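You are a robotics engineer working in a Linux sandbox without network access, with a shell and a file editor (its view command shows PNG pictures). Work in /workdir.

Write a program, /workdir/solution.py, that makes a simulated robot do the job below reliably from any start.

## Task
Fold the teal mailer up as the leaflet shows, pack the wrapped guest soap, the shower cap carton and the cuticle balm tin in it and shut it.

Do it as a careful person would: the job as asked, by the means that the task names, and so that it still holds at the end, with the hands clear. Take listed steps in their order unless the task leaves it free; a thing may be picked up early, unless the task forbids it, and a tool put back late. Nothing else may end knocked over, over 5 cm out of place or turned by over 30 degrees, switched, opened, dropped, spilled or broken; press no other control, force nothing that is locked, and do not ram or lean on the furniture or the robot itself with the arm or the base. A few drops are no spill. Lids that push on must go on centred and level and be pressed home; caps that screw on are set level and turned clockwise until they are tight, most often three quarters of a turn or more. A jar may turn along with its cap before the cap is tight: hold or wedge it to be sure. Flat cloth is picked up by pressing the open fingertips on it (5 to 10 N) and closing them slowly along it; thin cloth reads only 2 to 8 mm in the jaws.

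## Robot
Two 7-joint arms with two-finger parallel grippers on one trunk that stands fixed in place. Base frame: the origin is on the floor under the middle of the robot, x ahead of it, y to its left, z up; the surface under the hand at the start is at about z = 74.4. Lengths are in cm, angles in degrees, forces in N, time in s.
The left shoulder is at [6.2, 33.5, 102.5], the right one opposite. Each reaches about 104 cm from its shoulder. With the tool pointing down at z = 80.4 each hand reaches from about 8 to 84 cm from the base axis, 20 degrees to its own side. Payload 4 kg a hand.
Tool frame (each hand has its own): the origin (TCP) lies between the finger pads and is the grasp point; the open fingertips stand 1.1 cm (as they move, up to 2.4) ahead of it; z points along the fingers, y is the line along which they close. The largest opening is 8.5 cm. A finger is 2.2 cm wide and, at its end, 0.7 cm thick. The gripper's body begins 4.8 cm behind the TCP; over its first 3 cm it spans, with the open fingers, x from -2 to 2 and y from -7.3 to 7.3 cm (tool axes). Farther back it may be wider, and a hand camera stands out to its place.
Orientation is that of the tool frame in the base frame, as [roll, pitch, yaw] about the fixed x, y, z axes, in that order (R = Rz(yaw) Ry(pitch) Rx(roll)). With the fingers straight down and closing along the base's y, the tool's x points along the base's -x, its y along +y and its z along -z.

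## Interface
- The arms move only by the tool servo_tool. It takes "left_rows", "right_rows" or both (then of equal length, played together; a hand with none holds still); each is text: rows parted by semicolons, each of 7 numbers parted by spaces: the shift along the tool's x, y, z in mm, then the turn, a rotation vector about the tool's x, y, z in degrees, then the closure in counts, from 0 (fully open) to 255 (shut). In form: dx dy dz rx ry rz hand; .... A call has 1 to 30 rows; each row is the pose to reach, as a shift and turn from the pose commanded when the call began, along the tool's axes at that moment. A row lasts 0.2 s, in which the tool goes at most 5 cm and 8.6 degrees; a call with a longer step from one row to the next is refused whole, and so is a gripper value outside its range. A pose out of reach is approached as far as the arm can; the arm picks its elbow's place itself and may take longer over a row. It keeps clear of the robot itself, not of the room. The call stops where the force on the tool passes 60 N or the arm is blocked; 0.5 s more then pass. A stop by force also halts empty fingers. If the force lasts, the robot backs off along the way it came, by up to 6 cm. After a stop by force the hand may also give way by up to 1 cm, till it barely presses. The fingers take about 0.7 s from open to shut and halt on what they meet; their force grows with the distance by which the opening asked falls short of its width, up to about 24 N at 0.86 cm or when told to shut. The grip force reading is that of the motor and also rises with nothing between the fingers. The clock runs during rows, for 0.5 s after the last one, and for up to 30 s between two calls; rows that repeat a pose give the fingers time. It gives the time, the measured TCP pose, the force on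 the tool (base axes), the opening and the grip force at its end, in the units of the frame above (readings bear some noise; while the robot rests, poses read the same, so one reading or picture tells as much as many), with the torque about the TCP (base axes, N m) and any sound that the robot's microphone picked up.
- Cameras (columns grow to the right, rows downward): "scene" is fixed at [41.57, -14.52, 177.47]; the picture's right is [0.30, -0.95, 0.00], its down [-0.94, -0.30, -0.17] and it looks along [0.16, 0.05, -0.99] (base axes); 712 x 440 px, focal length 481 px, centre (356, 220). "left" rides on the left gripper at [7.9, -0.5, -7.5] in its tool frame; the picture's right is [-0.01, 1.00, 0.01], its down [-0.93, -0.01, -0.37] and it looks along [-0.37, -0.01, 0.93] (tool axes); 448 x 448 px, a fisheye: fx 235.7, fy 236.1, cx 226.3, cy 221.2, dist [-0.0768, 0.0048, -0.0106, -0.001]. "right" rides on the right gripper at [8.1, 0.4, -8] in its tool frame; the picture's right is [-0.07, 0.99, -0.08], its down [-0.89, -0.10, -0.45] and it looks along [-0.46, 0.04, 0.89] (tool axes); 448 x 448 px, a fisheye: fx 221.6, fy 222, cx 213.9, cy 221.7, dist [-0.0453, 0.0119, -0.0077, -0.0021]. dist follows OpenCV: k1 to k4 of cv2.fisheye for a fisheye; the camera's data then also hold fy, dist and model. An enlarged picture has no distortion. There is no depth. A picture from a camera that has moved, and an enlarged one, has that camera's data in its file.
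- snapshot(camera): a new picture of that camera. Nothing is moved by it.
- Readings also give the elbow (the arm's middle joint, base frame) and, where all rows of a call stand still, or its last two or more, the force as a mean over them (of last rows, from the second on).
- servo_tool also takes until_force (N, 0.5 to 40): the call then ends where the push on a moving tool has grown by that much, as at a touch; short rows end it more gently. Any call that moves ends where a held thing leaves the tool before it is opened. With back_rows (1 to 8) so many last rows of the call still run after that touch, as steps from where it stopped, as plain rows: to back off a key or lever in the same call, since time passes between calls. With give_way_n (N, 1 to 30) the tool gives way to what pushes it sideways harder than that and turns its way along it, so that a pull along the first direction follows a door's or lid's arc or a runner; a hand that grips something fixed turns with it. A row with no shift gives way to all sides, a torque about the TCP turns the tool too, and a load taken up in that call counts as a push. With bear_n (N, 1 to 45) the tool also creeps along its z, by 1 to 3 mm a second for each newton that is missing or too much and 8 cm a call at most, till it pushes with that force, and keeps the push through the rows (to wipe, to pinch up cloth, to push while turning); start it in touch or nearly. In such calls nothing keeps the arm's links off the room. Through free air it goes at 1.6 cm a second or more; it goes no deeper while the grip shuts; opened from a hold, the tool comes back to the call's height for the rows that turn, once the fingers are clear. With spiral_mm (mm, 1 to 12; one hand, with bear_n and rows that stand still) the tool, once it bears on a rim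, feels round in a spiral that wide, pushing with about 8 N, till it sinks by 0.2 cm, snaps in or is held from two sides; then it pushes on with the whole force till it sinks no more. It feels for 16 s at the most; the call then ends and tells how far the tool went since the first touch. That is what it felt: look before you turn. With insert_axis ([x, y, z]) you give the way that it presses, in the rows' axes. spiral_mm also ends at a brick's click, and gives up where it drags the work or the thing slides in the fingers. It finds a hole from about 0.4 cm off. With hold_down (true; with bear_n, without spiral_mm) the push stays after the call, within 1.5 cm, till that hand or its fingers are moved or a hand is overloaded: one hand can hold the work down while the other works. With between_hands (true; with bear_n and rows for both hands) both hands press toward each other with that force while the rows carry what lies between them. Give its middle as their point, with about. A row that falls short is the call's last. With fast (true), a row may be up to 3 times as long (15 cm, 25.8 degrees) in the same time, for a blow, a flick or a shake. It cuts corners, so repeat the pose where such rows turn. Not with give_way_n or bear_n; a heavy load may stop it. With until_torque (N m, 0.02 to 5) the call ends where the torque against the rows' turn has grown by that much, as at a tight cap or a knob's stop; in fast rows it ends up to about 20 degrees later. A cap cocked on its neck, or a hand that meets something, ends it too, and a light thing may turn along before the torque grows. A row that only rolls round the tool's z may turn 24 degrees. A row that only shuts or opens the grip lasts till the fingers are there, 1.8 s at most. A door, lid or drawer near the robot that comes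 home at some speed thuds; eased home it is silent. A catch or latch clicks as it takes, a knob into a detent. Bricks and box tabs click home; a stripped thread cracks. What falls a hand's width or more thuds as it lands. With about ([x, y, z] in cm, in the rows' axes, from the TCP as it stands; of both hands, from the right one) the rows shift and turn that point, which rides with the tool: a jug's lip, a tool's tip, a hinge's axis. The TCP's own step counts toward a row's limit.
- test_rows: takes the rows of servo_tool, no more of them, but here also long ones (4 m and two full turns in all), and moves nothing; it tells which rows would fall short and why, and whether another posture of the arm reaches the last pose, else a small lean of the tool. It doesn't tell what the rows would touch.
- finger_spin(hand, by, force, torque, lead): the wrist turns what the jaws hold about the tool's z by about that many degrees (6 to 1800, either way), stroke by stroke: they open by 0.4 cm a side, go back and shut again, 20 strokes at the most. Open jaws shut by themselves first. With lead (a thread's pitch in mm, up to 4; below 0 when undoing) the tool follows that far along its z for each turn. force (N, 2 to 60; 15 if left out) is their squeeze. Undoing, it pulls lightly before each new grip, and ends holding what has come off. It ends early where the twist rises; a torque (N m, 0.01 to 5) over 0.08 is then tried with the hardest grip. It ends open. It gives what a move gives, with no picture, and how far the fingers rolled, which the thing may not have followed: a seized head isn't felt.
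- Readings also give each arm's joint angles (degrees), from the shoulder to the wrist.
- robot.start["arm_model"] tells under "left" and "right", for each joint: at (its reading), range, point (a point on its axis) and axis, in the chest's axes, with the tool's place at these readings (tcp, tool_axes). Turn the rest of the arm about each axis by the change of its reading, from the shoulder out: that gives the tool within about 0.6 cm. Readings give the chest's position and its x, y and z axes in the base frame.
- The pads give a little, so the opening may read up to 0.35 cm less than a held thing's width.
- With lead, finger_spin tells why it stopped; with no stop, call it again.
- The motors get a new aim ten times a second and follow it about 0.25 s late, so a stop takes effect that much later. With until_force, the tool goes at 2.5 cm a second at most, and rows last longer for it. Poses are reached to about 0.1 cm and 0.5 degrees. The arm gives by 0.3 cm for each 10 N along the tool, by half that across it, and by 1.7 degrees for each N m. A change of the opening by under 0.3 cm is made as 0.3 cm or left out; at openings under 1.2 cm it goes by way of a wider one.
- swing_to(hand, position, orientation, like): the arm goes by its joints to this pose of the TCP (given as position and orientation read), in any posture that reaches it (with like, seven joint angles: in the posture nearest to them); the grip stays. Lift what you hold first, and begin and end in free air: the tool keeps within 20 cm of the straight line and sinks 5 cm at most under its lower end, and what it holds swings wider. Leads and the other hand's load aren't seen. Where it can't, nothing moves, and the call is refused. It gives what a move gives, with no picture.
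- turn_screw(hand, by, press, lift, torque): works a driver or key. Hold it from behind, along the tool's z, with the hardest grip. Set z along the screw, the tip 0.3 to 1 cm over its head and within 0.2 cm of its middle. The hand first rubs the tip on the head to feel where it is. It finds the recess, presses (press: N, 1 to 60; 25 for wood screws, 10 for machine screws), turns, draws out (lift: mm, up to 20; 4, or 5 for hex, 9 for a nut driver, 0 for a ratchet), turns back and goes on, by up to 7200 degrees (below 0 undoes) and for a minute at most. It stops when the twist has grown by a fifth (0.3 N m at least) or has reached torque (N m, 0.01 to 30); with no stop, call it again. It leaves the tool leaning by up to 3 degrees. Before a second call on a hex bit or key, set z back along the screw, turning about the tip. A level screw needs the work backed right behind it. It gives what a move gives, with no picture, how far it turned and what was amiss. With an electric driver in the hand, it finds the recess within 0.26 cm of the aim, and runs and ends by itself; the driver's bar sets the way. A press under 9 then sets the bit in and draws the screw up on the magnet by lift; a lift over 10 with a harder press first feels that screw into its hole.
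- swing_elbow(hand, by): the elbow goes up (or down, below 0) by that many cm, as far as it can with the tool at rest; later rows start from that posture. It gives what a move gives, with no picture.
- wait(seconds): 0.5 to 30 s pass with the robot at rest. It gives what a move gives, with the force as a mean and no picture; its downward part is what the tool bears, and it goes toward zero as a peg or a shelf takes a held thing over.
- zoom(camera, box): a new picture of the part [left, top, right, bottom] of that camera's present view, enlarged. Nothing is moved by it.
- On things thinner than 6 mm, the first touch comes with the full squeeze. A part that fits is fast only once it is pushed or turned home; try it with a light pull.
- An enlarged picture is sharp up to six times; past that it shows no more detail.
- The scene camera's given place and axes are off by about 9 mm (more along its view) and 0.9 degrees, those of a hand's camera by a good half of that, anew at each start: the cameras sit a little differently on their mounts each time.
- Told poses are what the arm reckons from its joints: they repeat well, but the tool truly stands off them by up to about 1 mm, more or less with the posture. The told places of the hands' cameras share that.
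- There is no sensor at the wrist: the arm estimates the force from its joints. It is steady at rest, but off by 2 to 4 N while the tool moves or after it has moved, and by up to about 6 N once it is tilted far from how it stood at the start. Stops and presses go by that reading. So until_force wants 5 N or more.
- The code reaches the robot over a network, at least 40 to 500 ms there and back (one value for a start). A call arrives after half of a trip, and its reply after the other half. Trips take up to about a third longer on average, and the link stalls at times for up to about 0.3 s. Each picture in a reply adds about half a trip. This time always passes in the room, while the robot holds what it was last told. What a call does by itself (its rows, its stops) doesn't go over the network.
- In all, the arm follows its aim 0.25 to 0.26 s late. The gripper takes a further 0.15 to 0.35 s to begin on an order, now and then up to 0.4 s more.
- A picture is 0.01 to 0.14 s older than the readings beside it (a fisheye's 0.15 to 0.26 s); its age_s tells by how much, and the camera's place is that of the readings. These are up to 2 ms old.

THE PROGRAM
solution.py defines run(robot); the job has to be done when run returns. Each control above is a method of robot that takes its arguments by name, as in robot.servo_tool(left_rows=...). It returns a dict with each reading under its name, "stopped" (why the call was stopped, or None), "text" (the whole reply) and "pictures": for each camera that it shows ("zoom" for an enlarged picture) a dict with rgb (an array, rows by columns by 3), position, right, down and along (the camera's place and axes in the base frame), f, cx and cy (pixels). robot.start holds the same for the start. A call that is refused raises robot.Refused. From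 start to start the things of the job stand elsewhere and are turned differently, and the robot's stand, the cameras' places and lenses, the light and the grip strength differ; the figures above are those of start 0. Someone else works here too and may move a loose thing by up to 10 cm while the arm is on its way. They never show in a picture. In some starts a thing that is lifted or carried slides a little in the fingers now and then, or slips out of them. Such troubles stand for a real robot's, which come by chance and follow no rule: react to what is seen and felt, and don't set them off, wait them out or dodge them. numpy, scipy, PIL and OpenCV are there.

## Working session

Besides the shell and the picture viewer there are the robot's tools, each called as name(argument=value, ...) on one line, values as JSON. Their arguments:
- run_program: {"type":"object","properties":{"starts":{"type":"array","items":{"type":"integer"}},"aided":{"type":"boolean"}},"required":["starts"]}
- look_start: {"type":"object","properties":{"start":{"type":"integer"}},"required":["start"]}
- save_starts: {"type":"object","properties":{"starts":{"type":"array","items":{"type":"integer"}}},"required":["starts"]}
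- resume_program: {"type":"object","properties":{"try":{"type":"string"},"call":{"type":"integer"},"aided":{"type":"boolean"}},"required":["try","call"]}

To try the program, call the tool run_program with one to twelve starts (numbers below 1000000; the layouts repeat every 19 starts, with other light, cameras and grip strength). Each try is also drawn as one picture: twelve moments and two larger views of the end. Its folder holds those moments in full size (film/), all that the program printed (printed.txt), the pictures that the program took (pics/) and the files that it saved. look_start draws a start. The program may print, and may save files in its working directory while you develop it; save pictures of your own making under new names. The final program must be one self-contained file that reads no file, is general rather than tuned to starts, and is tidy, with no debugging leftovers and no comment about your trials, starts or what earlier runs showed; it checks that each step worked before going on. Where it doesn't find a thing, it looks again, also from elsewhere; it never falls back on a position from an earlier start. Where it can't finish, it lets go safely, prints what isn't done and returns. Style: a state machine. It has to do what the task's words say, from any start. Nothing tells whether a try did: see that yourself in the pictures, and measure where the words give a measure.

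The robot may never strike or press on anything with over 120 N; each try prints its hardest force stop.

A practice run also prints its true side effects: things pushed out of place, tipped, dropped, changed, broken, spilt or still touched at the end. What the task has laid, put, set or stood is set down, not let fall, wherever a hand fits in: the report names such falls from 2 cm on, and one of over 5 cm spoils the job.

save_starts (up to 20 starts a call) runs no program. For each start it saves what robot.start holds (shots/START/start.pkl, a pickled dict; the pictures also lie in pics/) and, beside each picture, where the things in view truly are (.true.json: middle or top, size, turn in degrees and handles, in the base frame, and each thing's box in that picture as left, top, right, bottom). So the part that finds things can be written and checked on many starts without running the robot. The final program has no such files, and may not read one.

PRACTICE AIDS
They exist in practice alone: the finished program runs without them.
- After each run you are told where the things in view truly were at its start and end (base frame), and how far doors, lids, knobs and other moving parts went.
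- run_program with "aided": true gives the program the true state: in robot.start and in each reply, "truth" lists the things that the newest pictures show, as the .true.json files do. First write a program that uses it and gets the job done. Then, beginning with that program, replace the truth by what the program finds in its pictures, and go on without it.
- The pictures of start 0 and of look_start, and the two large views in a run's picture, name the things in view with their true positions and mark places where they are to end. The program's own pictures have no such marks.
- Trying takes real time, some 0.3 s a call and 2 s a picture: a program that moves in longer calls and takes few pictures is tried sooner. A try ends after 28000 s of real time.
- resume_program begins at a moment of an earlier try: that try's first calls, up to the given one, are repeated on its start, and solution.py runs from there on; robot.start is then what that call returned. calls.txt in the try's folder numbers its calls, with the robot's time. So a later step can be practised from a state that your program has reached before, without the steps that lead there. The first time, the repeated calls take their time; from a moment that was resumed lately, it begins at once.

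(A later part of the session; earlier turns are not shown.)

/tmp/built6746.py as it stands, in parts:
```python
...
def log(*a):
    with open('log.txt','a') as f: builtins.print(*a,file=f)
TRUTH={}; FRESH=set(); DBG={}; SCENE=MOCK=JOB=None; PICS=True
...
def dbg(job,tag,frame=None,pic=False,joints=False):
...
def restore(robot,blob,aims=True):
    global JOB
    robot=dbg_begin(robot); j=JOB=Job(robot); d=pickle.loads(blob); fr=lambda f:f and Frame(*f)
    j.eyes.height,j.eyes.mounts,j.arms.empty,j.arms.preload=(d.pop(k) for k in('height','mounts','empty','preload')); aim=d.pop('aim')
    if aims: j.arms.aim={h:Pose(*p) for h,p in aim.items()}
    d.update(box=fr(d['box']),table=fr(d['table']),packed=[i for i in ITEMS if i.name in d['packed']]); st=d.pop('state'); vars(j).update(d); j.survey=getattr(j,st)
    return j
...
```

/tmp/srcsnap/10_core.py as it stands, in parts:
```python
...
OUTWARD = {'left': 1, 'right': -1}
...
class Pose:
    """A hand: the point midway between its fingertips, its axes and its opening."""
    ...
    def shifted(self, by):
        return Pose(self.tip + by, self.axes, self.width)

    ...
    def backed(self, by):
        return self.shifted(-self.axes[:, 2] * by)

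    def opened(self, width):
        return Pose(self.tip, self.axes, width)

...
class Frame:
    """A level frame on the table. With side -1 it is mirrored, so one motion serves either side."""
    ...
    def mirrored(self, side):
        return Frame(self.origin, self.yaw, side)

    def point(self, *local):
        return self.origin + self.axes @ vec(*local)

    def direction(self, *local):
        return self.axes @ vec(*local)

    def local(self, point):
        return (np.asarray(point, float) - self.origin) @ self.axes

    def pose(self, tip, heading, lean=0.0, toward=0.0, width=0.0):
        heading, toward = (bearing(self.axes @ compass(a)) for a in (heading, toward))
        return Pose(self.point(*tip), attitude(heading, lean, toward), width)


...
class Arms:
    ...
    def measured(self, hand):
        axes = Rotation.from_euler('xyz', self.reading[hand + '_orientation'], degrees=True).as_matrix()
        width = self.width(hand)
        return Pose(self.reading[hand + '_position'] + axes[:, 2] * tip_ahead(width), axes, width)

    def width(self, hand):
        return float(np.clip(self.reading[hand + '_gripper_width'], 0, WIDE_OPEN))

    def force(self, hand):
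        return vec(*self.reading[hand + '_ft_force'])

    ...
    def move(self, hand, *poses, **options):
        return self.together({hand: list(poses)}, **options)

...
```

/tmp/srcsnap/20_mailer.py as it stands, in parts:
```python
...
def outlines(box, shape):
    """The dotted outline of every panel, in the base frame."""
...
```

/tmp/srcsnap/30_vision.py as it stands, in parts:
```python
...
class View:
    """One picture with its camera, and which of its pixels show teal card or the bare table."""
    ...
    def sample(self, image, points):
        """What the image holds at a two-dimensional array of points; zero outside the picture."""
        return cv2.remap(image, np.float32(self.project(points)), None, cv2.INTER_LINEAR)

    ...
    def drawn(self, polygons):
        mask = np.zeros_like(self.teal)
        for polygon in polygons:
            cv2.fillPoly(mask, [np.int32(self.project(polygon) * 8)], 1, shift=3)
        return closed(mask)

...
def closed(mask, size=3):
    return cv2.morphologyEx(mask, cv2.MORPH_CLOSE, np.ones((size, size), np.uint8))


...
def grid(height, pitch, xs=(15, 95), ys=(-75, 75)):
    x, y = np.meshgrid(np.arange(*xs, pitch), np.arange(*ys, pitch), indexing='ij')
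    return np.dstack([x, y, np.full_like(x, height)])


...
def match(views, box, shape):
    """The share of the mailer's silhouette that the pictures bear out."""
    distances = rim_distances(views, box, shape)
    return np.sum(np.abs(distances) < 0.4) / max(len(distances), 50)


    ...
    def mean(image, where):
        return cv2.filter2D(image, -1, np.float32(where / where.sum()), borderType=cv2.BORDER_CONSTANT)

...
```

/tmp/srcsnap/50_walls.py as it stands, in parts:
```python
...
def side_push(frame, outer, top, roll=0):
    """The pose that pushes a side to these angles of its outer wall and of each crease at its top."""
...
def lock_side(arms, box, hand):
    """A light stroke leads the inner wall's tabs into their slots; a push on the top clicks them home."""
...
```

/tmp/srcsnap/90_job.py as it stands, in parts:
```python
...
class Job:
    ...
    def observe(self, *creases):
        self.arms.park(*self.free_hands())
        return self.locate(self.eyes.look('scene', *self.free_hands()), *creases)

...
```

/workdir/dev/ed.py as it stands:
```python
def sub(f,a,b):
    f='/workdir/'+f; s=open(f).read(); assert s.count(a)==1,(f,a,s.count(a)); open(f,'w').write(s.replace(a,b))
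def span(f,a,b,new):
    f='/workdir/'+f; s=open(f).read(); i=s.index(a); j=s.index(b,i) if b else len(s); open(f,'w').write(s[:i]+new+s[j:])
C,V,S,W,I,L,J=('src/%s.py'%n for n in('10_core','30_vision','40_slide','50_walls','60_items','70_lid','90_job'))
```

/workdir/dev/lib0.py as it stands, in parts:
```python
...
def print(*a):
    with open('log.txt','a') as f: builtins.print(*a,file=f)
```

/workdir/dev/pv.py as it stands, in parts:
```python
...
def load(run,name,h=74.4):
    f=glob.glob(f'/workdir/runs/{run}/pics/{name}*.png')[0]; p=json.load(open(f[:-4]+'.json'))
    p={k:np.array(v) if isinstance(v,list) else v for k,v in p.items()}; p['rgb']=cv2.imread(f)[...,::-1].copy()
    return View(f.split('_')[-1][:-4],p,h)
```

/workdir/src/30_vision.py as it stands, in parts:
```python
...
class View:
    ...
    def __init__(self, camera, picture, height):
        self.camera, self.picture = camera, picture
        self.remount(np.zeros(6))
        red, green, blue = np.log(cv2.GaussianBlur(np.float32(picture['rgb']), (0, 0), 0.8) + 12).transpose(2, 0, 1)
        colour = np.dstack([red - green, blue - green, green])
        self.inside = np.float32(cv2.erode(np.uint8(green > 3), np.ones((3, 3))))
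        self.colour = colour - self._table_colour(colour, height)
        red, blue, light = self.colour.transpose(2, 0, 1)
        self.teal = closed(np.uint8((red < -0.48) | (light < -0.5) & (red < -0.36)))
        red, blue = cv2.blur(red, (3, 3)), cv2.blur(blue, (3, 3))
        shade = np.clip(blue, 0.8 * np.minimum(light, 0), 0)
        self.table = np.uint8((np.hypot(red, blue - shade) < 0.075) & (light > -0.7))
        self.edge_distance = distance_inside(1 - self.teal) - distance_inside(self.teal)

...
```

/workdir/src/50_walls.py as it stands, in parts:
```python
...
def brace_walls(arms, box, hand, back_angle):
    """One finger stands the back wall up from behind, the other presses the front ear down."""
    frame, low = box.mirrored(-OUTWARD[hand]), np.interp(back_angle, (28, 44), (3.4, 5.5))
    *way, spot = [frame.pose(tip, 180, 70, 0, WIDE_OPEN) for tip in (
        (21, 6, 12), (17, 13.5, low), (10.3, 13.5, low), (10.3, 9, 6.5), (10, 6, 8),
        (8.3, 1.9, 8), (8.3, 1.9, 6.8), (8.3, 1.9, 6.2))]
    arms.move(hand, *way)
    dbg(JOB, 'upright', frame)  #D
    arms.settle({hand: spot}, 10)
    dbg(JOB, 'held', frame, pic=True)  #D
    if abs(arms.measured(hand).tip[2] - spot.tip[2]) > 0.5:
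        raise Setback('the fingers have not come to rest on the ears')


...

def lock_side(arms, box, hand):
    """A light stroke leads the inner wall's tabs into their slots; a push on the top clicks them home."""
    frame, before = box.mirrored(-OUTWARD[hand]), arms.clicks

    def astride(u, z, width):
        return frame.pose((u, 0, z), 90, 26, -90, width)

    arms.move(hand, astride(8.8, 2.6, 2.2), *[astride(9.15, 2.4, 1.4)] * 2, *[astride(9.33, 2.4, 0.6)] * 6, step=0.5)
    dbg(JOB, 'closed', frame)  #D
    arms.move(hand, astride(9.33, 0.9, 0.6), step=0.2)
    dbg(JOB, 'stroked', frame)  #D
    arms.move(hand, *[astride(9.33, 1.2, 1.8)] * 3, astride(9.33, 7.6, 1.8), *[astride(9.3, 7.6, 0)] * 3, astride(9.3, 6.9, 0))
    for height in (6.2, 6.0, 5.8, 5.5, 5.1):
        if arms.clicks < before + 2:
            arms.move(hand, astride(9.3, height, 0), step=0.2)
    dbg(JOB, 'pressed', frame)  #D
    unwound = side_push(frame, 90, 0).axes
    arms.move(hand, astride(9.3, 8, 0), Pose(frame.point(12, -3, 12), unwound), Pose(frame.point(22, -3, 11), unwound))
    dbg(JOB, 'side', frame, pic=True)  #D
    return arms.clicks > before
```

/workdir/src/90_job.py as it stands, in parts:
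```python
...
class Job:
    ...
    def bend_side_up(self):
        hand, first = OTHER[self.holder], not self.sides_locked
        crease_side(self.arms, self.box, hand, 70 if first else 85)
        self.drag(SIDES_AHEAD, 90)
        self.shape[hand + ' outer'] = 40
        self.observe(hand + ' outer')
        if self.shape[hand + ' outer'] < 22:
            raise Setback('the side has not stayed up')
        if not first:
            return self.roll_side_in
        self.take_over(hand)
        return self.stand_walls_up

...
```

```bash
cd /workdir && cat > dev/r1.py <<'E'
def run(robot):
    j=restore(robot,BLOB,False); A=j.arms; F=j.box; h='right'; A.aim[h]=side_push(F,90,0)
    def d(t): log(t,'w%.2f g%.1f'%(A.width(h),A.reading[h+'_grip_force']),np.round(F.local(A.measured(h).tip),2).tolist(),A.force(h)@F.axes,'L',A.force('left')[2],F.local(TRUTH['teal mailer']['centre']),[TRUTH[n]['now'] for n in('right outer wall','right wall top','right inner wall','back wall') if n in TRUTH])
    A.move('left',A.aim['left'].shifted(F.direction(-.4,.3,0))); d('start')
    G=Frame(F.point(-.7,0,0),F.yaw)
    A.move(h,*[side_push(G,90,top) for top in range(5,81,5)],step=.4,until_force=18); d('rolled')
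    P=lambda u,z,w,v=0,lean=26:G.pose((u,v,z),90,lean,-90,w)
    A.move(h,P(8.8,2.6,2.2),P(8.8,1.1,2.4),P(9.1,1.1,1.4),*[P(9.33,1.1,0)]*5,step=.5); d('squeezed')
    A.move(h,*[P(9.33,1.1,.633)]*4); d('relaxed')
    for v,l in((1.2,31),(1.8,33),(1.8,35),(1.8,37),(1.8,39),(1.8,41),(1.8,43)):
        A.move(h,P(9.33,1.15,.633,v,l),step=.4,turn=2); d('lean %d'%l)
    A.move(h,*[P(9.33,1.15,2.5,1.8,41)]*3,P(9.33,1.5,3),P(9.33,1.5,3).backed(8)); d('off')
E
dev/R 037_start17 190 r1.py
```

```text
(no output)
```

resume_program(try="037_start17", call=201, aided=true)

```text
start 17: the program crashed; ended at 345 s after 1 calls; force stops 0; side effects: guest box left front ear is still touched; guest box right inner is still touched; guest box left dust is still touched; picture: runs/043_start17/film.png
truly, at the start (base frame, cm): teal mailer middle [51.9, 2.8, 74.9], turned -97.0 degrees; wrapped guest soap middle [64.2, -23.4, 75.7], turned -145.0 degrees; teal mailer inside top [52.3, 2.8, 75.0], turned -97.0 degrees; shower cap carton middle [40.5, -25.9, 75.7], turned -27.0 degrees; cuticle balm tin middle [47.4, 33.3, 75.6], turned -134.0 degrees; teal mailer right inner wall middle [49.7, -15.8, 74.9], turned to 0.0 degrees (shut 90.0, open 0.0); teal mailer right wall top middle [50.1, -12.7, 74.9], turned to 0.0 degrees (shut 90.0, open 0.0); teal mailer right outer wall middle [50.4, -9.6, 74.9], turned to -0.0 degrees (shut 90.0, open 0.0); teal mailer left front ear middle [45.1, 15.5, 74.9], turned to -0.0 degrees (shut 90.0, open 0.0); teal mailer right back ear middle [58.8, -9.9, 74.9], turned to 0.0 degrees (shut 90.0, open 0.0); teal mailer right front ear middle [42.3, -7.9, 74.9], turned to -0.0 degrees (shut 90.0, open 0.0); teal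 mailer left outer wall middle [53.4, 15.2, 74.9], turned to -0.0 degrees (shut 90.0, open 0.0); teal mailer left wall top middle [53.8, 18.3, 74.9], turned to 0.0 degrees (shut 90.0, open 0.0); teal mailer front wall middle [43.5, 3.8, 74.9], turned to 0.0 degrees (shut 90.0, open 0.0); teal mailer left inner wall middle [54.2, 21.4, 74.9], turned to 0.0 degrees (shut 90.0, open 0.0); teal mailer right lid wing middle [67.6, -10.1, 74.9], turned to 0.0 degrees (shut 90.0, open 0.0)
truly, at the end (base frame, cm): teal mailer middle [50.9, 0.2, 75.0], turned -91.0 degrees; wrapped guest soap middle [66.3, -34.7, 75.7], turned -144.0 degrees; teal mailer inside top [51.3, 0.2, 75.1], turned -91.0 degrees; shower cap carton middle [57.2, -42.0, 75.7], turned -27.0 degrees; cuticle balm tin middle [57.3, 32.7, 75.6], turned -134.0 degrees; teal mailer right inner wall middle [50.7, -9.4, 84.3], turned to 3.5 degrees (shut 90.0, open 0.0); teal mailer left back ear middle [54.1, 9.6, 77.6], turned to 88.5 degrees (shut 90.0, open 0.0); teal mailer right wall top middle [50.7, -9.6, 81.2], turned to 4.0 degrees (shut 90.0, open 0.0); teal mailer left front ear middle [48.0, 9.8, 77.6], turned to 86.9 degrees (shut 90.0, open 0.0); teal mailer left lid wing middle [56.0, 11.1, 86.3], turned to 8.3 degrees (shut 90.0, open 0.0); teal mailer right lid wing middle [55.9, -10.7, 86.6], turned to -1.1 degrees (shut 90.0, open 0.0); teal mailer left outer wall middle [51.1, 12.7, 75.1], turned to 4.5 degrees (shut 90.0, open 0.0); teal mailer right outer wall middle [50.7, -9.5, 78.1], turned to 86.8 degrees (shut 90.0, open 0.0); teal mailer right front ear middle [47.6, -9.1, 77.8], turned to 89.5 degrees (shut 90.0, open 0.0); teal mailer left wall top middle [51.1, 15.8, 75.3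], turned to 0.3 degrees (shut 90.0, open 0.0); teal mailer right back ear middle [53.8, -9.2, 77.8], turned to 89.4 degrees (shut 90.0, open 0.0)
truly, parts that move: teal mailer right inner wall turns from 90 (shut) to 0 (open) degrees: 0 at the start, 0 to 3.5 on the way, 3.5 at the end; teal mailer right wall top turns from 90 (shut) to 0 (open) degrees: 0 at the start, 0 to 4 on the way, 4 at the end; teal mailer right outer wall turns from 90 (shut) to 0 (open) degrees: -0 at the start, -0 to 86.8 on the way, 86.8 at the end; teal mailer left front ear turns from 90 (shut) to 0 (open) degrees: -0 at the start, -0 to 86.9 on the way, 86.9 at the end; teal mailer right back ear turns from 90 (shut) to 0 (open) degrees: 0 at the start, 0 to 89.4 on the way, 89.4 at the end; teal mailer right front ear turns from 90 (shut) to 0 (open) degrees: -0 at the start, -0 to 89.5 on the way, 89.5 at the end; teal mailer left outer wall turns from 90 (shut) to 0 (open) degrees: -0 at the start, -0 to 4.5 on the way, 4.5 at the end; teal mailer left wall top turns from 90 (shut) to 0 (open) degrees: 0 at the start, 0 to 0.3 on the way, 0.3 at the end
Traceback (most recent call last):
  File "solution.py", line 1505, in run
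    j=restore(robot,BLOB,False); A=j.arms; F=j.box; h='right'; A.aim[h]=side_push(F,90,0)
  File "solution.py", line 1498, in restore
    d.update(box=fr(d['box']),table=fr(d['table']),packed=[i for i in ITEMS if i.name in d['packed']]); st=d.pop('state'); vars(j).update(d); j.survey=getattr(j,st)
                                                                                                                                                       ~~~~~~~^^^^^^
AttributeError: 'Job' object has no attribute 'roll_first_side'
```

```bash
cd /workdir && dev/L | cut -c1-260; grep -E "item sh|SETB|aside" runs/042_start0/log.txt | head -14 | cut -c1-120
```

```text
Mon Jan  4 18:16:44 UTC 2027
  item shower  [48.6  2.2] 134 score 0.16 err [ 3.2 48.3] -79
aside wrapped guest soap [ 63.  -43.   74.3]
  item shower  [49.   2.2] 133 score 0.19 err [ 3.6 48.3] -80
aside shower cap carton [57.  29.  74.3]
  item shower  none 0.10
  item shower  none 0.10
  item shower  none 0.10
  item shower  none 0.10
  item shower  [45.6  3. ] 42 score 0.16 err [ 0.2 49.1] 9
  item shower  none 0.10
  item shower  [45.   2.8] 43 score 0.14 err [-0.4 48.9] 10
SETBACK the shower cap carton is not to be found from close by #72 t=136 |l[-9.2 8.2 16.8] F[1 0 0] w8.50[ 7 53 -61 73 4
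  item shower  [49.   2.6] 135 score 0.20 err [ 3.6 48.7] -78
aside shower cap carton [57.  29.  74.3]cat: runs/043_start17/log.txt: No such file or directory
```

```bash
cd /workdir && sed -i 's/j.survey=getattr(j,st)/j.survey=getattr(j,st,None)/' dev/debug.py && dev/R 037_start17 190 r1.py; cat dev/pv.py; ls runs/042_start0/pics | grep png | sed -n 8,20p | tr '\n' ' '; H=330 dev/P 042_start0 . 10:14
```

```text
import sys,json,glob,pickle; sys.path[:0]=['/workdir','/workdir/dev']
from solution import *
def load(run,name,h=74.4):
    f=glob.glob(f'/workdir/runs/{run}/pics/{name}*.png')[0]; p=json.load(open(f[:-4]+'.json'))
    p={k:np.array(v) if isinstance(v,list) else v for k,v in p.items()}; p['rgb']=cv2.imread(f)[...,::-1].copy()
    return View(f.split('_')[-1][:-4],p,h)
014_right.png 018_left.png 019_right.png 035_scene.png 036_left.png 037_right.png 041_right.png 045_right.png 062_scene.png 063_left.png 064_right.png 068_left.png 071_left.png 
```

resume_program(try="037_start17", call=201, aided=true)

```text
start 17: the program ran to its end; ended at 370 s after 14 calls; force stops 0; side effects: guest box left dust is still touched; picture: runs/044_start17/film.png
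truly, at the start (base frame, cm): teal mailer middle [51.9, 2.8, 74.9], turned -97.0 degrees; wrapped guest soap middle [64.2, -23.4, 75.7], turned -145.0 degrees; teal mailer inside top [52.3, 2.8, 75.0], turned -97.0 degrees; shower cap carton middle [40.5, -25.9, 75.7], turned -27.0 degrees; cuticle balm tin middle [47.4, 33.3, 75.6], turned -134.0 degrees; teal mailer right inner wall middle [49.7, -15.8, 74.9], turned to 0.0 degrees (shut 90.0, open 0.0); teal mailer right wall top middle [50.1, -12.7, 74.9], turned to 0.0 degrees (shut 90.0, open 0.0); teal mailer right outer wall middle [50.4, -9.6, 74.9], turned to -0.0 degrees (shut 90.0, open 0.0); teal mailer left front ear middle [45.1, 15.5, 74.9], turned to -0.0 degrees (shut 90.0, open 0.0); teal mailer right back ear middle [58.8, -9.9, 74.9], turned to 0.0 degrees (shut 90.0, open 0.0); teal mailer right front ear middle [42.3, -7.9, 74.9], turned to -0.0 degrees (shut 90.0, open 0.0); teal mailer left outer wall middle [53.4, 15.2, 74.9], turned to -0.0 degrees (shut 90.0, open 0.0); teal mailer left wall top middle [53.8, 18.3, 74.9], turned to 0.0 degrees (shut 90.0, open 0.0); teal mailer front wall middle [43.5, 3.8, 74.9], turned to 0.0 degrees (shut 90.0, open 0.0); teal mailer left inner wall middle [54.2, 21.4, 74.9], turned to 0.0 degrees (shut 90.0, open 0.0); teal mailer right lid wing middle [67.6, -10.1, 74.9], turned to 0.0 degrees (shut 90.0, open 0.0)
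truly, at the end (base frame, cm): teal mailer middle [50.8, 0.5, 75.1], turned -88.0 degrees; wrapped guest soap middle [66.3, -34.7, 75.7], turned -144.0 degrees; teal mailer inside top [51.2, 0.5, 75.2], turned -88.0 degrees; shower cap carton middle [57.2, -42.0, 75.7], turned -27.0 degrees; teal mailer left back ear middle [53.9, 10.0, 78.3], turned to 88.5 degrees (shut 90.0, open 0.0); teal mailer right wall top middle [51.2, -9.0, 80.8], turned to 83.2 degrees (shut 90.0, open 0.0); teal mailer left lid wing middle [57.2, 11.5, 86.7], turned to 1.6 degrees (shut 90.0, open 0.0); teal mailer left front ear middle [46.9, 10.4, 78.3], turned to 72.1 degrees (shut 90.0, open 0.0); teal mailer left outer wall middle [50.4, 13.0, 75.5], turned to 4.3 degrees (shut 90.0, open 0.0); teal mailer right front ear middle [47.7, -9.0, 77.9], turned to 89.4 degrees (shut 90.0, open 0.0); teal mailer right inner wall middle [51.2, -8.6, 77.9], turned to 96.0 degrees (shut 90.0, open 0.0); teal mailer left wall top middle [50.2, 16.1, 75.8], turned to 0.3 degrees (shut 90.0, open 0.0); teal mailer right outer wall middle [51.2, -9.1, 77.8], turned to 89.5 degrees (shut 90.0, open 0.0); teal mailer back wall middle [56.8, 0.7, 78.0], turned to 83.7 degrees (shut 90.0, open 0.0); teal mailer right back ear middle [54.6, -8.8, 77.9], turned to 89.4 degrees (shut 90.0, open 0.0); teal mailer lid middle [57.6, 0.6, 86.3], turned to 0.7 degrees (shut 90.0, open 0.0)
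truly, parts that move: teal mailer right inner wall turns from 90 (shut) to 0 (open) degrees: 0 at the start, 0 to 107.2 on the way, 96 at the end; teal mailer right wall top turns from 90 (shut) to 0 (open) degrees: 0 at the start, 0 to 85.9 on the way, 83.2 at the end; teal mailer right outer wall turns from 90 (shut) to 0 (open) degrees: -0 at the start, -0 to 90.5 on the way, 89.5 at the end; teal mailer left front ear turns from 90 (shut) to 0 (open) degrees: -0 at the start, -0 to 86.9 on the way, 72.1 at the end; teal mailer right back ear turns from 90 (shut) to 0 (open) degrees: 0 at the start, 0 to 90.7 on the way, 89.4 at the end; teal mailer right front ear turns from 90 (shut) to 0 (open) degrees: -0 at the start, -0 to 90.7 on the way, 89.4 at the end; teal mailer left outer wall turns from 90 (shut) to 0 (open) degrees: -0 at the start, -0 to 4.5 on the way, 4.3 at the end; teal mailer left wall top turns from 90 (shut) to 0 (open) degrees: 0 at the start, 0 to 0.3 on the way, 0.3 at the end
```

```bash
cd /workdir && dev/L | cut -c1-260
```

```text
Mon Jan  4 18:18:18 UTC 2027
start w0.00 g22.8 [10.3, -0.61, 9.22] [-1.1 -0.4 -1.8] L 5.9 [-0.2 -0.3  0.5] [85.4, 3.9, 3.4, 91.3]
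  ! stopped in row 30 (right hand): the held thing left the tool; the commanded pose is now the measured one
rolled w1.91 g2.4 [8.36, -0.41, 3.34] [ 3.7 -2.2  1.3] L -1.6 [-0.4 -0.2  0.2] [90.4, 85.9, 72.2, 91.3]
squeezed w0.63 g28.1 [8.71, 0.02, 1.11] [ 1.4 -2.4  1.7] L -0.8 [-0.7 -0.3  0.3] [90.3, 73.4, 106.9, 86.1]
relaxed w0.73 g2.0 [8.68, 0.03, 1.03] [ 1.3 -2.6 -0.6] L -1.4 [-0.7 -0.5  0.4] [90.0, 72.3, 106.8, 84.9]
lean 31 w0.73 g2.0 [8.67, 1.15, 1.08] [ 1.6 -2.4  0. ] L -1.2 [-0.7  0.   0.4] [90.1, 73.3, 106.2, 84.8]
lean 33 w0.79 g3.3 [8.72, 1.7, 1.13] [ 3.  -4.1  0. ] L -1.0 [-0.7  0.3  0.4] [90.4, 73.3, 106.2, 84.8]
lean 35 w0.76 g3.1 [8.7, 1.85, 1.17] [ 3.6 -2.2  1.4] L -1.2 [-0.6  0.3  0.4] [90.4, 73.1, 106.4, 84.8]
lean 37 w0.76 g2.7 [8.7, 1.88, 1.21] [ 4.3 -1.1  1.4] L -1.2 [-0.7  0.3  0.4] [90.5, 73.1, 106.4, 84.8]
lean 39 w0.79 g3.2 [8.7, 1.91, 1.29] [ 5.  -1.8  3.8] L -1.4 [-0.7  0.3  0.4] [90.4, 71.9, 107.2, 84.7]
lean 41 w0.76 g3.3 [8.67, 1.97, 1.47] [ 4.5 -1.9  6.8] L -1.6 [-0.7  0.3  0.5] [90.2, 76.6, 102.9, 84.4]
lean 43 w0.79 g3.4 [8.65, 1.97, 1.64] [ 3.8 -0.4  8.6] L -1.7 [-0.7  0.2  0.6] [90.2, 80.7, 99.0, 83.7]
off w3.04 g0.0 [8.61, -3.52, 8.64] [ 0.5  0.1 -2.2] L -1.2 [-0.4 -0.3  0.4] [89.5, 83.2, 96.0, 83.7]
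```

View /workdir/dev/v.png

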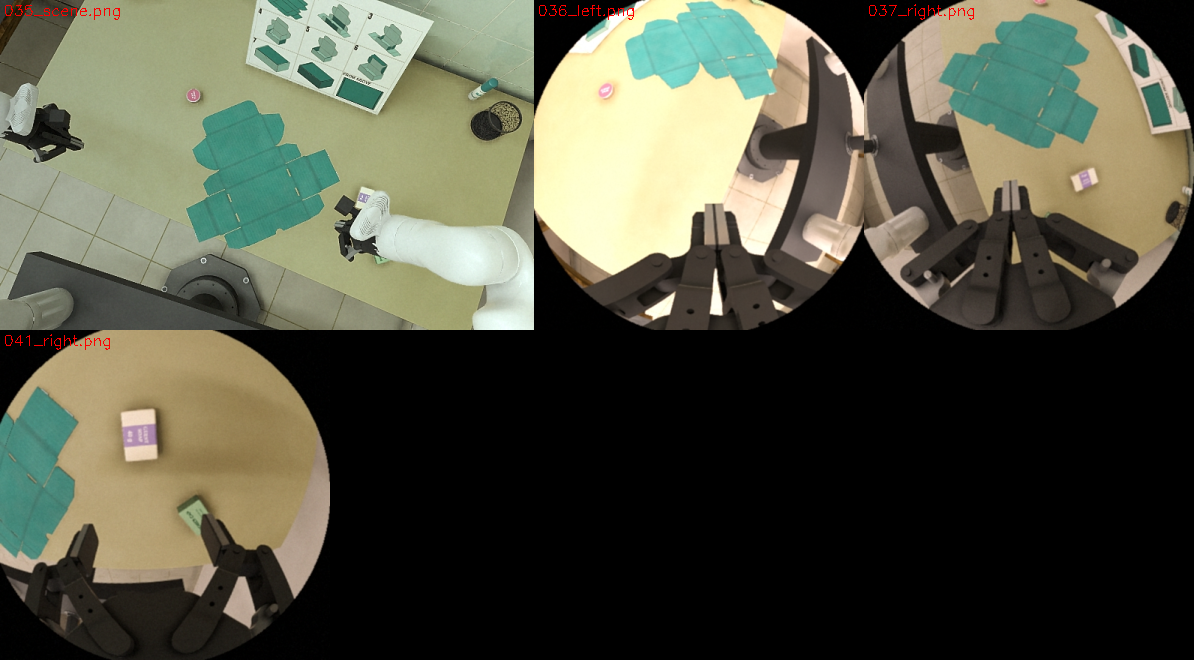

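```bash
cd /workdir && cat dev/tv.py; cat > /tmp/a.py <<'E'
import sys; sys.path.insert(0,'/workdir/dev')
from pv import *
rows=[]
for s in range(38):
    st=pickle.load(open(f'/workdir/shots/{s}/start.pkl','rb'))
    th={t['name']:t for c in('left','right','scene') for t in json.load(open(f'/workdir/shots/{s}/pics/000_{c}.true.json'))['things']}
    M=th['teal mailer']; T=M['foot_top_z'][0]; box=Frame((*M['centre'][:2],T),M['yaw']); c=th.get('shower cap carton')
    for cam,p in st['pictures'].items():
        v=View(cam,p,T); m=cv2.erode(v.drawn(outlines(box,{})),np.ones((9,9)))>0
        px=v.colour[m&(v.colour[...,0]<-.25)]
        t=np.r_[np.percentile(px[:,0],[50,90]),np.median(px[:,1:],0)] if len(px)>200 else [np.nan]*4
        x,y,z=c['centre']; q=v.sample(np.float32(v.colour),grid(z+.8,.2,(x-3.5,x+3.5),(y-3.5,y+3.5))).reshape(-1,3); q=q[(q[:,0]<-.1)&(q[:,2]>-.5)&(q[:,0]>-.45)]
        rows.append([s,cam=='scene',*t,*(np.median(q,0) if len(q)>250 else [np.nan]*3)])
R=np.array(rows,float); np.set_printoptions(precision=2)
print(np.nanpercentile(R[:,2:],[0,5,50,95,100],axis=0))
v=load('042_start0','036',74.3); box=Frame((50.8,-11.2,74.3),-49); m=cv2.erode(v.drawn(outlines(box,{})),np.ones((9,9)))>0
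print(np.percentile(v.colour[m],[5,50,90],axis=0),np.median(v.picture['rgb'][m],0),v.teal[m].mean(),v.table.mean())
print(R[np.argsort(-np.nan_to_num(R[:,3],nan=-9))[:6]])
E
python3 /tmp/a.py
```

```text
import sys,pickle,json,time; sys.path[:0]=['/workdir','/workdir/dev']
from solution import *
from mock import EDGES
for s in eval(sys.argv[1]):
    st=pickle.load(open(f'shots/{s}/start.pkl','rb')); th={t['name']:t for k in (s%19,s) for c in('left','right','scene') for t in json.load(open(f'shots/{k}/pics/000_{c}.true.json'))['things']}
    t0=time.time(); V=[View(c,p,74.4) for c,p in st['pictures'].items()]; M=th['teal mailer']; T=M['foot_top_z'][0]
    b,_=search_mailer(V,Frame((54,0,74.4),0),{},36,180,free_height=True); m0=match(V,b,{}); t1=time.time()
    mo={v.camera:None for v in V}; b1,_=fit_mailer(V,b,{},free_height=True,mounts=mo,widths=(2,.8,.3,.15))
    b2,_=fit_mailer(V,Frame((*b1.origin[:2],T),b1.yaw),{},mounts=mo,widths=(2,.8,.3,.15)); t2=time.time()
    tb=find_table(V,T); o=''
    for it in ITEMS[:2]:
        f=find_item(V,it,grid(T+1.7,.4),.4); t=th[it.name]
        o+=' -' if f is None else ' %.0f'%wrap(f.yaw-t['yaw'],0,180)
    print(s,'%.2f'%DBG['edge'],'%.1f %.0f'%(tb.origin[0]-EDGES[s%19][0],tb.yaw-EDGES[s%19][1]),o)
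[[-0.96 -0.89 -0.06 -0.53 -0.36 -0.16 -0.28]
 [-0.92 -0.85  0.08 -0.4  -0.32 -0.13 -0.24]
 [-0.78 -0.72  0.17 -0.27 -0.25 -0.04 -0.04]
 [-0.64 -0.59  0.32 -0.11 -0.19  0.09  0.11]
 [-0.6  -0.55  0.47 -0.05 -0.15  0.24  0.21]]
[[-0.59  0.16 -0.26]
 [-0.53  0.18 -0.18]
 [-0.48  0.18 -0.14]] [118. 207. 193.] 0.9166550034989503 0.3438745615433674
[[10.    0.   -0.6  -0.55  0.15 -0.22 -0.18 -0.1  -0.05]
 [25.    0.   -0.61 -0.56  0.33 -0.32 -0.21  0.04 -0.03]
 [25.    0.   -0.61 -0.56  0.34 -0.36 -0.2   0.07 -0.02]
 [ 8.    0.   -0.61 -0.57  0.16 -0.39 -0.22 -0.03 -0.1 ]
 [30.    1.   -0.71 -0.58  0.22 -0.15 -0.29 -0.06  0.01]
 [10.    0.   -0.64 -0.59  0.19 -0.22 -0.2  -0.11 -0.09]]
```

```bash
cd /workdir/dev && python3 - <<'E'
from ed import *
sub(V,"""        self.teal = closed(np.uint8((red < -0.48) | (light < -0.5) & (red < -0.36)))
""","""        limit = np.clip(0.62 * np.median(np.append(red[red < -0.42], [-0.78] * 500)), -0.5, -0.34)
        self.teal = closed(np.uint8((red < limit) | (light < -0.5) & (red < -0.36)))
""")
span(W,"def lock_side",None,'''def lock_side(arms, box, hand):
    """A squeeze brings the inner wall's tabs over their slots; the palm then pushes them home."""
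    frame, before = box.mirrored(-OUTWARD[hand]), arms.clicks

    def astride(tip, width, lean=32):
        return frame.pose(tip, 90, lean, -90, width)

    arms.move(hand, astride((8.8, 0.8, 2.8), 2.2, 29), astride((8.8, 1.5, 1.3), 2.4), astride((9.1, 1.5, 1.2), 1.4),
              *[astride((9.33, 1.5, 1.2), 0)] * 5, step=0.5)
    dbg(JOB, 'closed', frame)  #D
    if arms.width(hand) < 0.9:
        arms.move(hand, *[astride((9.33, 1.5, 1.2), 0.63)] * 4, astride((9.33, 2, 1.6), 0.63, 41), turn=3)
        for height in np.arange(1.2, -0.4, -0.25):
            if arms.clicks < before + 2:
                arms.move(hand, astride((9.33, 2, height), 0.63, 41), step=0.2)
                dbg(JOB, 'seated', frame)  #D
    free, unwound = astride((9.33, 2, 1.9), 3.5, 41), side_push(frame, 90, 0).axes
    arms.move(hand, free.opened(1), *[free] * 3, free.backed(8),
              *[Pose(frame.point(u, -3, 12), unwound, free.width) for u in (12, 22)])
    dbg(JOB, 'side', frame, pic=True)  #D
    return arms.clicks > before
''')
sub(W,"(10, 6, 8),\n        (8.3, 1.9, 8), (8.3, 1.9, 6.8), (8.3, 1.9, 6.2))]","(10, 6, 8),\n        (8.4, 1.3, 8), (8.4, 1.3, 6.8), (8.4, 1.3, 6.2))]")
sub(J,"        self.observe(hand + ' outer')\n","        self.observe(hand + ' outer', *[self.holder + ' outer', 'back'] * first)\n")
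E
cd /workdir; for s in 2 3 8 5 10; do echo "## $s"; python3 - runs/042_start$s/log.txt <<'E'
import re,sys
sc={}
for l in open(sys.argv[1]):
    m=re.match(r'  item (\w+).*score ([\d.]+) err \[(.*)\]',l)
    if m:
        e=max(abs(float(x)) for x in m[3].split())
        if e>.8: print(l.rstrip())
        else: sc.setdefault(m[1],[]).append(float(m[2]))
    elif 'SETBACK' in l and 'click' not in l or 'refused' in l or ('!' in l and not re.search('left the tool|as was asked|heard',l)): print(l[:170].rstrip())
print({k:(min(v),max(v)) for k,v in sc.items()})
E
done; sed -n '/== pack/,$p' runs/042_start2/log.txt | dev/F | sed -E 's/ (r|t)=[0-9]+//g; s/\|[lr]\[[^]]* 2[45]\.[0-9]?\] F[^|]*//' | grep -v "none 0.10" | cut -c1-200
```

```text
## 2
SETBACK what the hand held has slipped out #449 t=749 |l[-28.8 0.7 26.4] F[-1 1 -1] w0.00[-56 38 -75 93 16 70 52] |r[26. 1.2 3.1] F[ 2 1 -1] w3.44[-26 54 -58 110 60 52 73
{'wrapped': (0.29, 0.4), 'shower': (0.23, 0.47), 'cuticle': (0.35, 0.6)}
## 3
{'wrapped': (0.24, 0.37), 'shower': (0.17, 0.32), 'cuticle': (0.42, 0.49)}
## 8
  ! stopped in row 14 (right hand): the force on the tool passed its limit at 78 N (the readings are from after the stop); the commanded pose is now the measured one
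SETBACK an arm was stopped: stopped in row 14 (right hand): the force on the tool passed its limit at 78 N (the readings are from after the stop); the commanded pose is n
{'wrapped': (0.21, 0.34), 'shower': (0.17, 0.26), 'cuticle': (0.38, 0.46)}
## 5
{'wrapped': (0.22, 0.23), 'shower': (0.2, 0.28), 'cuticle': (0.22, 0.51)}
## 10
{'shower': (0.13, 0.21), 'cuticle': (0.2, 0.5), 'wrapped': (0.14, 0.21)}
== pack #337
fit #345 [46.5 0.2 73. ] -89.6 match 0.61 |M[-0.1 -0. 0.1] -0.4 rlw=1
fit #354 [46.5 0.2 73. ] -89.6 match 0.61 |M[-0.1 -0. 0.1] -0.4 rlw=1
  item wrapped [ 57.4 -35. ] 1 score 0.29 err [0. 0.] 1
  item shower  [65. 37.] 59 score 0.24 err [0. 0.] -1
  item cuticle [ 72.2 -33.8] -31 score 0.41 err [ 0.2 -0.3] -5
  item wrapped [ 57.2 -35.2] -0 score 0.34 err [-0.2 -0.2] -0
  item wrapped [ 57.  -35.2] 0 score 0.35 err [-0.4 -0.2] 0
gripped 22.1 #364 |l[-28.8 0.7 26.4] F[0 0 0] w2.48 |r[35.5 10.3 0.6] F[ 2 1 -1] w4.49 |M[-0.1 -0. 0.1] -0 0 rlw=1
fit #370 [46.5 0.2 73. ] -90.2 match 0.65 |M[-0.1 0. 0.1] 0.2 bw=89 fw=90 rlw=1
set down #374 |l[-28.8 0.4 26.4] F[0 0 0] w2.48 |r[ 2.3 -0.6 0.8] F[2 0 0] w5.80 |M[-0.1 0. 0.1] 0 0 bw=89 fw=90 wra[ 2.3 -1. 1. ] -3
pushed #379 |l[-28.8 0.4 26.4] F[-1 0 0] w2.48 |r[ 1.2 -0.6 4.1] F[1 0 0] w0.00 |M[-0.1 0. 0.1] 0 0 bw=89 fw=90 wra[ 6. -1. 1.] -4
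== pack #380
fit #386 [46.5 0.2 73. ] -90.0 match 0.62 |M[-0.1 0. 0.1] 0.0 rlw=1
  item wrapped [45.3 -6. ] -5 score 0.39 err [-0.1 -0.2] -1
fit #395 [46.5 0.2 73. ] -90.3 match 0.62 |M[-0.1 0. 0.1] 0.3 rlw=1
  item shower  [65. 37.] 59 score 0.24 err [0. 0.] -1
  item cuticle [ 72.2 -33.8] -36 score 0.41 err [ 0.2 -0.3] -10
  item shower  [65.2 36.8] 60 score 0.34 err [ 0.2 -0.2] 0
  item shower  [65.2 36.8] 60 score 0.34 err [ 0.2 -0.2] -0
gripped 11.2 #405 |l[-36.7 18.7 0.6] F[-1 0 0] w3.55 |r[29.2 0.7 26.5] F[1 0 1] w8.50 |M[-0.1 0. 0.1] 0 0 rlw=1
fit #411 [46.5 0.2 73. ] -89.5 match 0.68 |M[-0.1 -0. 0.1] -0.5 bw=89 fw=90 rlw=1
set down #415 |l[-2.6 -0.6 0.7] F[1 1 1] w4.88 |r[29.2 0.3 26.5] F[1 1 2] w8.50 |M[-0.1 -0. 0.1] -1 0 bw=89 fw=90 wra[ 6. -1.2 1. ] -5 sho[-2.6 -0.5 1. ] 2
pushed #420 |l[-1.4 -0.6 4. ] F[ 1 0 -2] w0.00 |r[29.2 0.3 26.5] F[0 1 2] w8.50 |M[-0.1 -0. 0.1] -1 0 bw=89 fw=90 wra[ 6. -1.2 1. ] -5 sho[-6.1 -0.5 1. ] 4
== pack #421
fit #427 [46.5 0.2 73. ] -89.5 match 0.62 |M[-0.1 -0. 0.1] -0.5 rlw=1
  item wrapped [45.3 -6. ] -4 score 0.39 err [-0.1 -0.2] -0
  item shower  [45.7  6.2] 5 score 0.47 err [-0.2 -0.1] -0
fit #436 [46.5 0.2 73. ] -89.7 match 0.62 |M[-0.1 -0. 0.1] -0.3 rlw=1
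  item cuticle [ 72.2 -33.8] -31 score 0.41 err [ 0.2 -0.3] -5
  item cuticle [ 72. -34.] -35 score 0.35 err [ 0.  -0.5] -9
  item cuticle [ 71.8 -34. ] -28 score 0.41 err [-0.2 -0.5] -2
gripped 18.4 #446 |l[-28.8 0.7 26.4] F[0 0 0] w0.00 |r[34.3 25.2 0.6] F[ 2 1 -1] w3.76 |M[-0.1 -0. 0.1] -0 0 rlw=1
  ! stopped in row 14 (right hand): the held thing left the tool; the commanded pose is now the measured one
SETBACK what the hand held has slipped out #449 |l[-28.8 0.7 26.4] F[-1 1 -1] w0.00[-56 38 -75 93 16 70 52] |r[26. 1.2 3.1] F[ 2 1 -1] w3.44[-26 54 -58 110 60 52 73] |M[-0.1 -0. 0.1] -0 0 bw=89 fw=90 
== pack #452
fit #456 [46.5 0.2 73. ] -89.7 match 0.61 |M[-0.1 0. 0.1] -0.3 rlw=1
  item wrapped [45.3 -6. ] -4 score 0.38 err [-0.1 -0.2] -0
  item shower  [45.7  6.2] 5 score 0.47 err [-0.2 -0.1] -0
fit #465 [46.5 0.2 73. ] -89.5 match 0.63 |M[-0.1 0. 0.1] -0.5 rlw=1
  item cuticle [ 50.2 -26.6] -40 score 0.38 err [ 0.1 -0.1] 79
  item cuticle [ 50. -27.] -38 score 0.36 err [-0.1 -0.5] 81
  item cuticle [ 50. -27.] -29 score 0.53 err [-0.1 -0.5] 90
gripped 17.4 #475 |l[-28.8 0.7 26.4] F[1 1 0] w0.00 |r[27.1 3.3 0.5] F[1 1 0] w3.72 |M[-0.1 0. 0.1] -0 0 bw=89 fw=90 rlw=1
fit #481 [46.5 0.2 73. ] -89.5 match 0.65 |M[-0.1 0. 0.1] -0.5 bw=89 fw=90 rlw=1
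set down #485 |l[-28.8 0.8 26.4] F[ 0 0 -1] w0.00 |r[-0.4 -0.5 0.8] F[ 1 1 -1] w5.04 |M[-0.1 0. 0.1] -1 0 bw=89 fw=90 wra[ 6. -1.2 1. ] -5 sho[-6.1 -0.5 1. ] 3 cut[-0.4 -0.8 1. ] 27
== pack #487
fit #493 [46.4 0.2 73. ] -90.0 match 0.63 |M[-0.1 0.1 0.1] 0.0 rlw=1
  item wrapped [45.2 -5.8] -5 score 0.40 err [-0.2 -0. ] -1
  item shower  [45.6  6.2] 5 score 0.47 err [-0.3 -0.1] 1
  item cuticle [45.4  0.4] 1 score 0.43 err [-0.3 -0.2] -27
== turn_wings_in #496
fit #502 [46.5 0.2 73. ] -90.3 match 0.62 |M[-0.1 0. 0.1] 0.3 rlw=1
fit #511 [56.9 0.1 73. ] -88.8 match 0.65 |M[-0.1 -0.1 0.1] -0.2 rlw=1
wings taken #514 |l[-11.7 6.6 13. ] F[0 0 0] w0.20 |r[11.7 6.8 13. ] F[ 2 -1 -1] w0.20 |M[-0. 0.7 0.1] 1 0 l=-2
wings in #515 |l[-8.3 -0.9 8.9] F[ 1 -1 0] w0.20[ 30 41 -19 122 114 45 -156] |r[ 8.3 -0.7 8.9] F[ 5 -2 1] w0.20[ 28 41 -20 123 118 44 -157] |M[-0. 0.9 0.1] 1 0 llw=97 l=44 rlw=99
released #516 |l[-8.3 -0.9 8.9] F[ 1 -2 1] w0.20 |r[16.3 -0.7 8.8] F[ 4 -3 0] w1.48 |M[-0. 0.8 0.1] -0 0 llw=98 l=44 rlw=88
== bend_tuck_flap #516
tuck taken #520 |l[-8.3 -0.9 8.9] F[ 2 -2 0] w0.20 |r[ 5.6 -3.3 15.5] F[-2 0 3] w0.20 |M[-0. 0.8 0.1] -0 0 fw=90 llw=98 l=44 rlw=88
released #521 |l[-16.4 -0.8 8.9] F[ 2 0 -2] w1.48 |r[ 5.6 -3.3 15.5] F[-1 -1 4] w0.20 |M[-0. 0.7 0.1] -0 0 llw=88 l=44 rlw=88
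rim #526 |l[-10. 0.1 5.8] F[ 0 -1 11] w5.08 |r[ 5.6 -3.3 15.5] F[-3 -1 4] w0.20 |M[-0. 0.8 0.1] -0 0 fw=90 llw=88 l=44 rlw=88
tuck bent #527 |l[-10. 0.2 5.8] F[ 1 1 11] w5.12[ 7 46 -11 90 -15 41 84] |r[ 5.6 -2.9 11.9] F[-3 -2 2] w0.29[-20 79 -18 95 -79 80 126] |M[0.1 1.1 0.2] 1 1 llw=88 rlw=88 tf=88
tuck free #528 |l[-9.9 0.2 5.8] F[1 2 9] w5.12 |r[11.6 -5.6 13.1] F[1 0 4] w2.48 |M[0.2 0.9 0.1] -0 0 fw=90 llw=88 l=42 rlw=88
== shut_lid #528
tuck under #532 |l[-9.9 0.2 5.8] F[ 1 1 10] w5.12 |r[ 2.5 -0.8 9.7] F[ 2 -2 1] w4.56 |M[0.2 0.9 0.1] -0 0 fw=90 llw=88 l=50 rlw=88 tf=112
tuck in #533 |l[-9.9 0.2 5.8] F[1 1 9] w5.12[ 7 46 -11 90 -14 41 84] |r[ 2.4 -1.5 7.5] F[ 2 -1 3] w4.63[ 63 43 34 104 -19 17 -113] |M[0.2 0.9 0.1] -0 0 fw=90 llw=88 l=66 rlw=88 tf=113
half #534 |l[-9.9 0.1 5.8] F[ 1 2 10] w5.08 |r[ 2.4 -2.7 7.4] F[ 1 0 -1] w5.88 |M[0.2 0.9 0.1] -0 0 fw=89 llw=89 l=76 rlw=88 tf=100
pressed #535 |l[-9.9 0.1 5.8] F[ 1 2 10] w5.08 |r[ 2.4 -2.9 6.8] F[0 0 2] w5.88 |M[0.2 0.9 0.1] -0 0 fw=89 llw=89 l=89 rlw=88 tf=90
shut #536 |l[-9.9 0.1 5.8] F[ 1 2 10] w5.08 |r[ 2.4 -2.9 14.7] F[ 1 1 -1] w5.88 |M[0.2 0.9 0.1] -0 0 bw=91 fw=89 llw=89 l=89 tf=90 wra[ 6.3 -0.2 1. ] -4 sho[-6. -0.1 1. ] 6 cut[-0.2 -0.2 1. ] 30
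fit #544 [57.7 -0.2 73. ] -88.8 match 0.84 lid=89 tuck=90 |M[-0.1 0.2 0.1] -0.2 bw=91 fw=89 llw=89 l=89 rlw=88 tf=90
```

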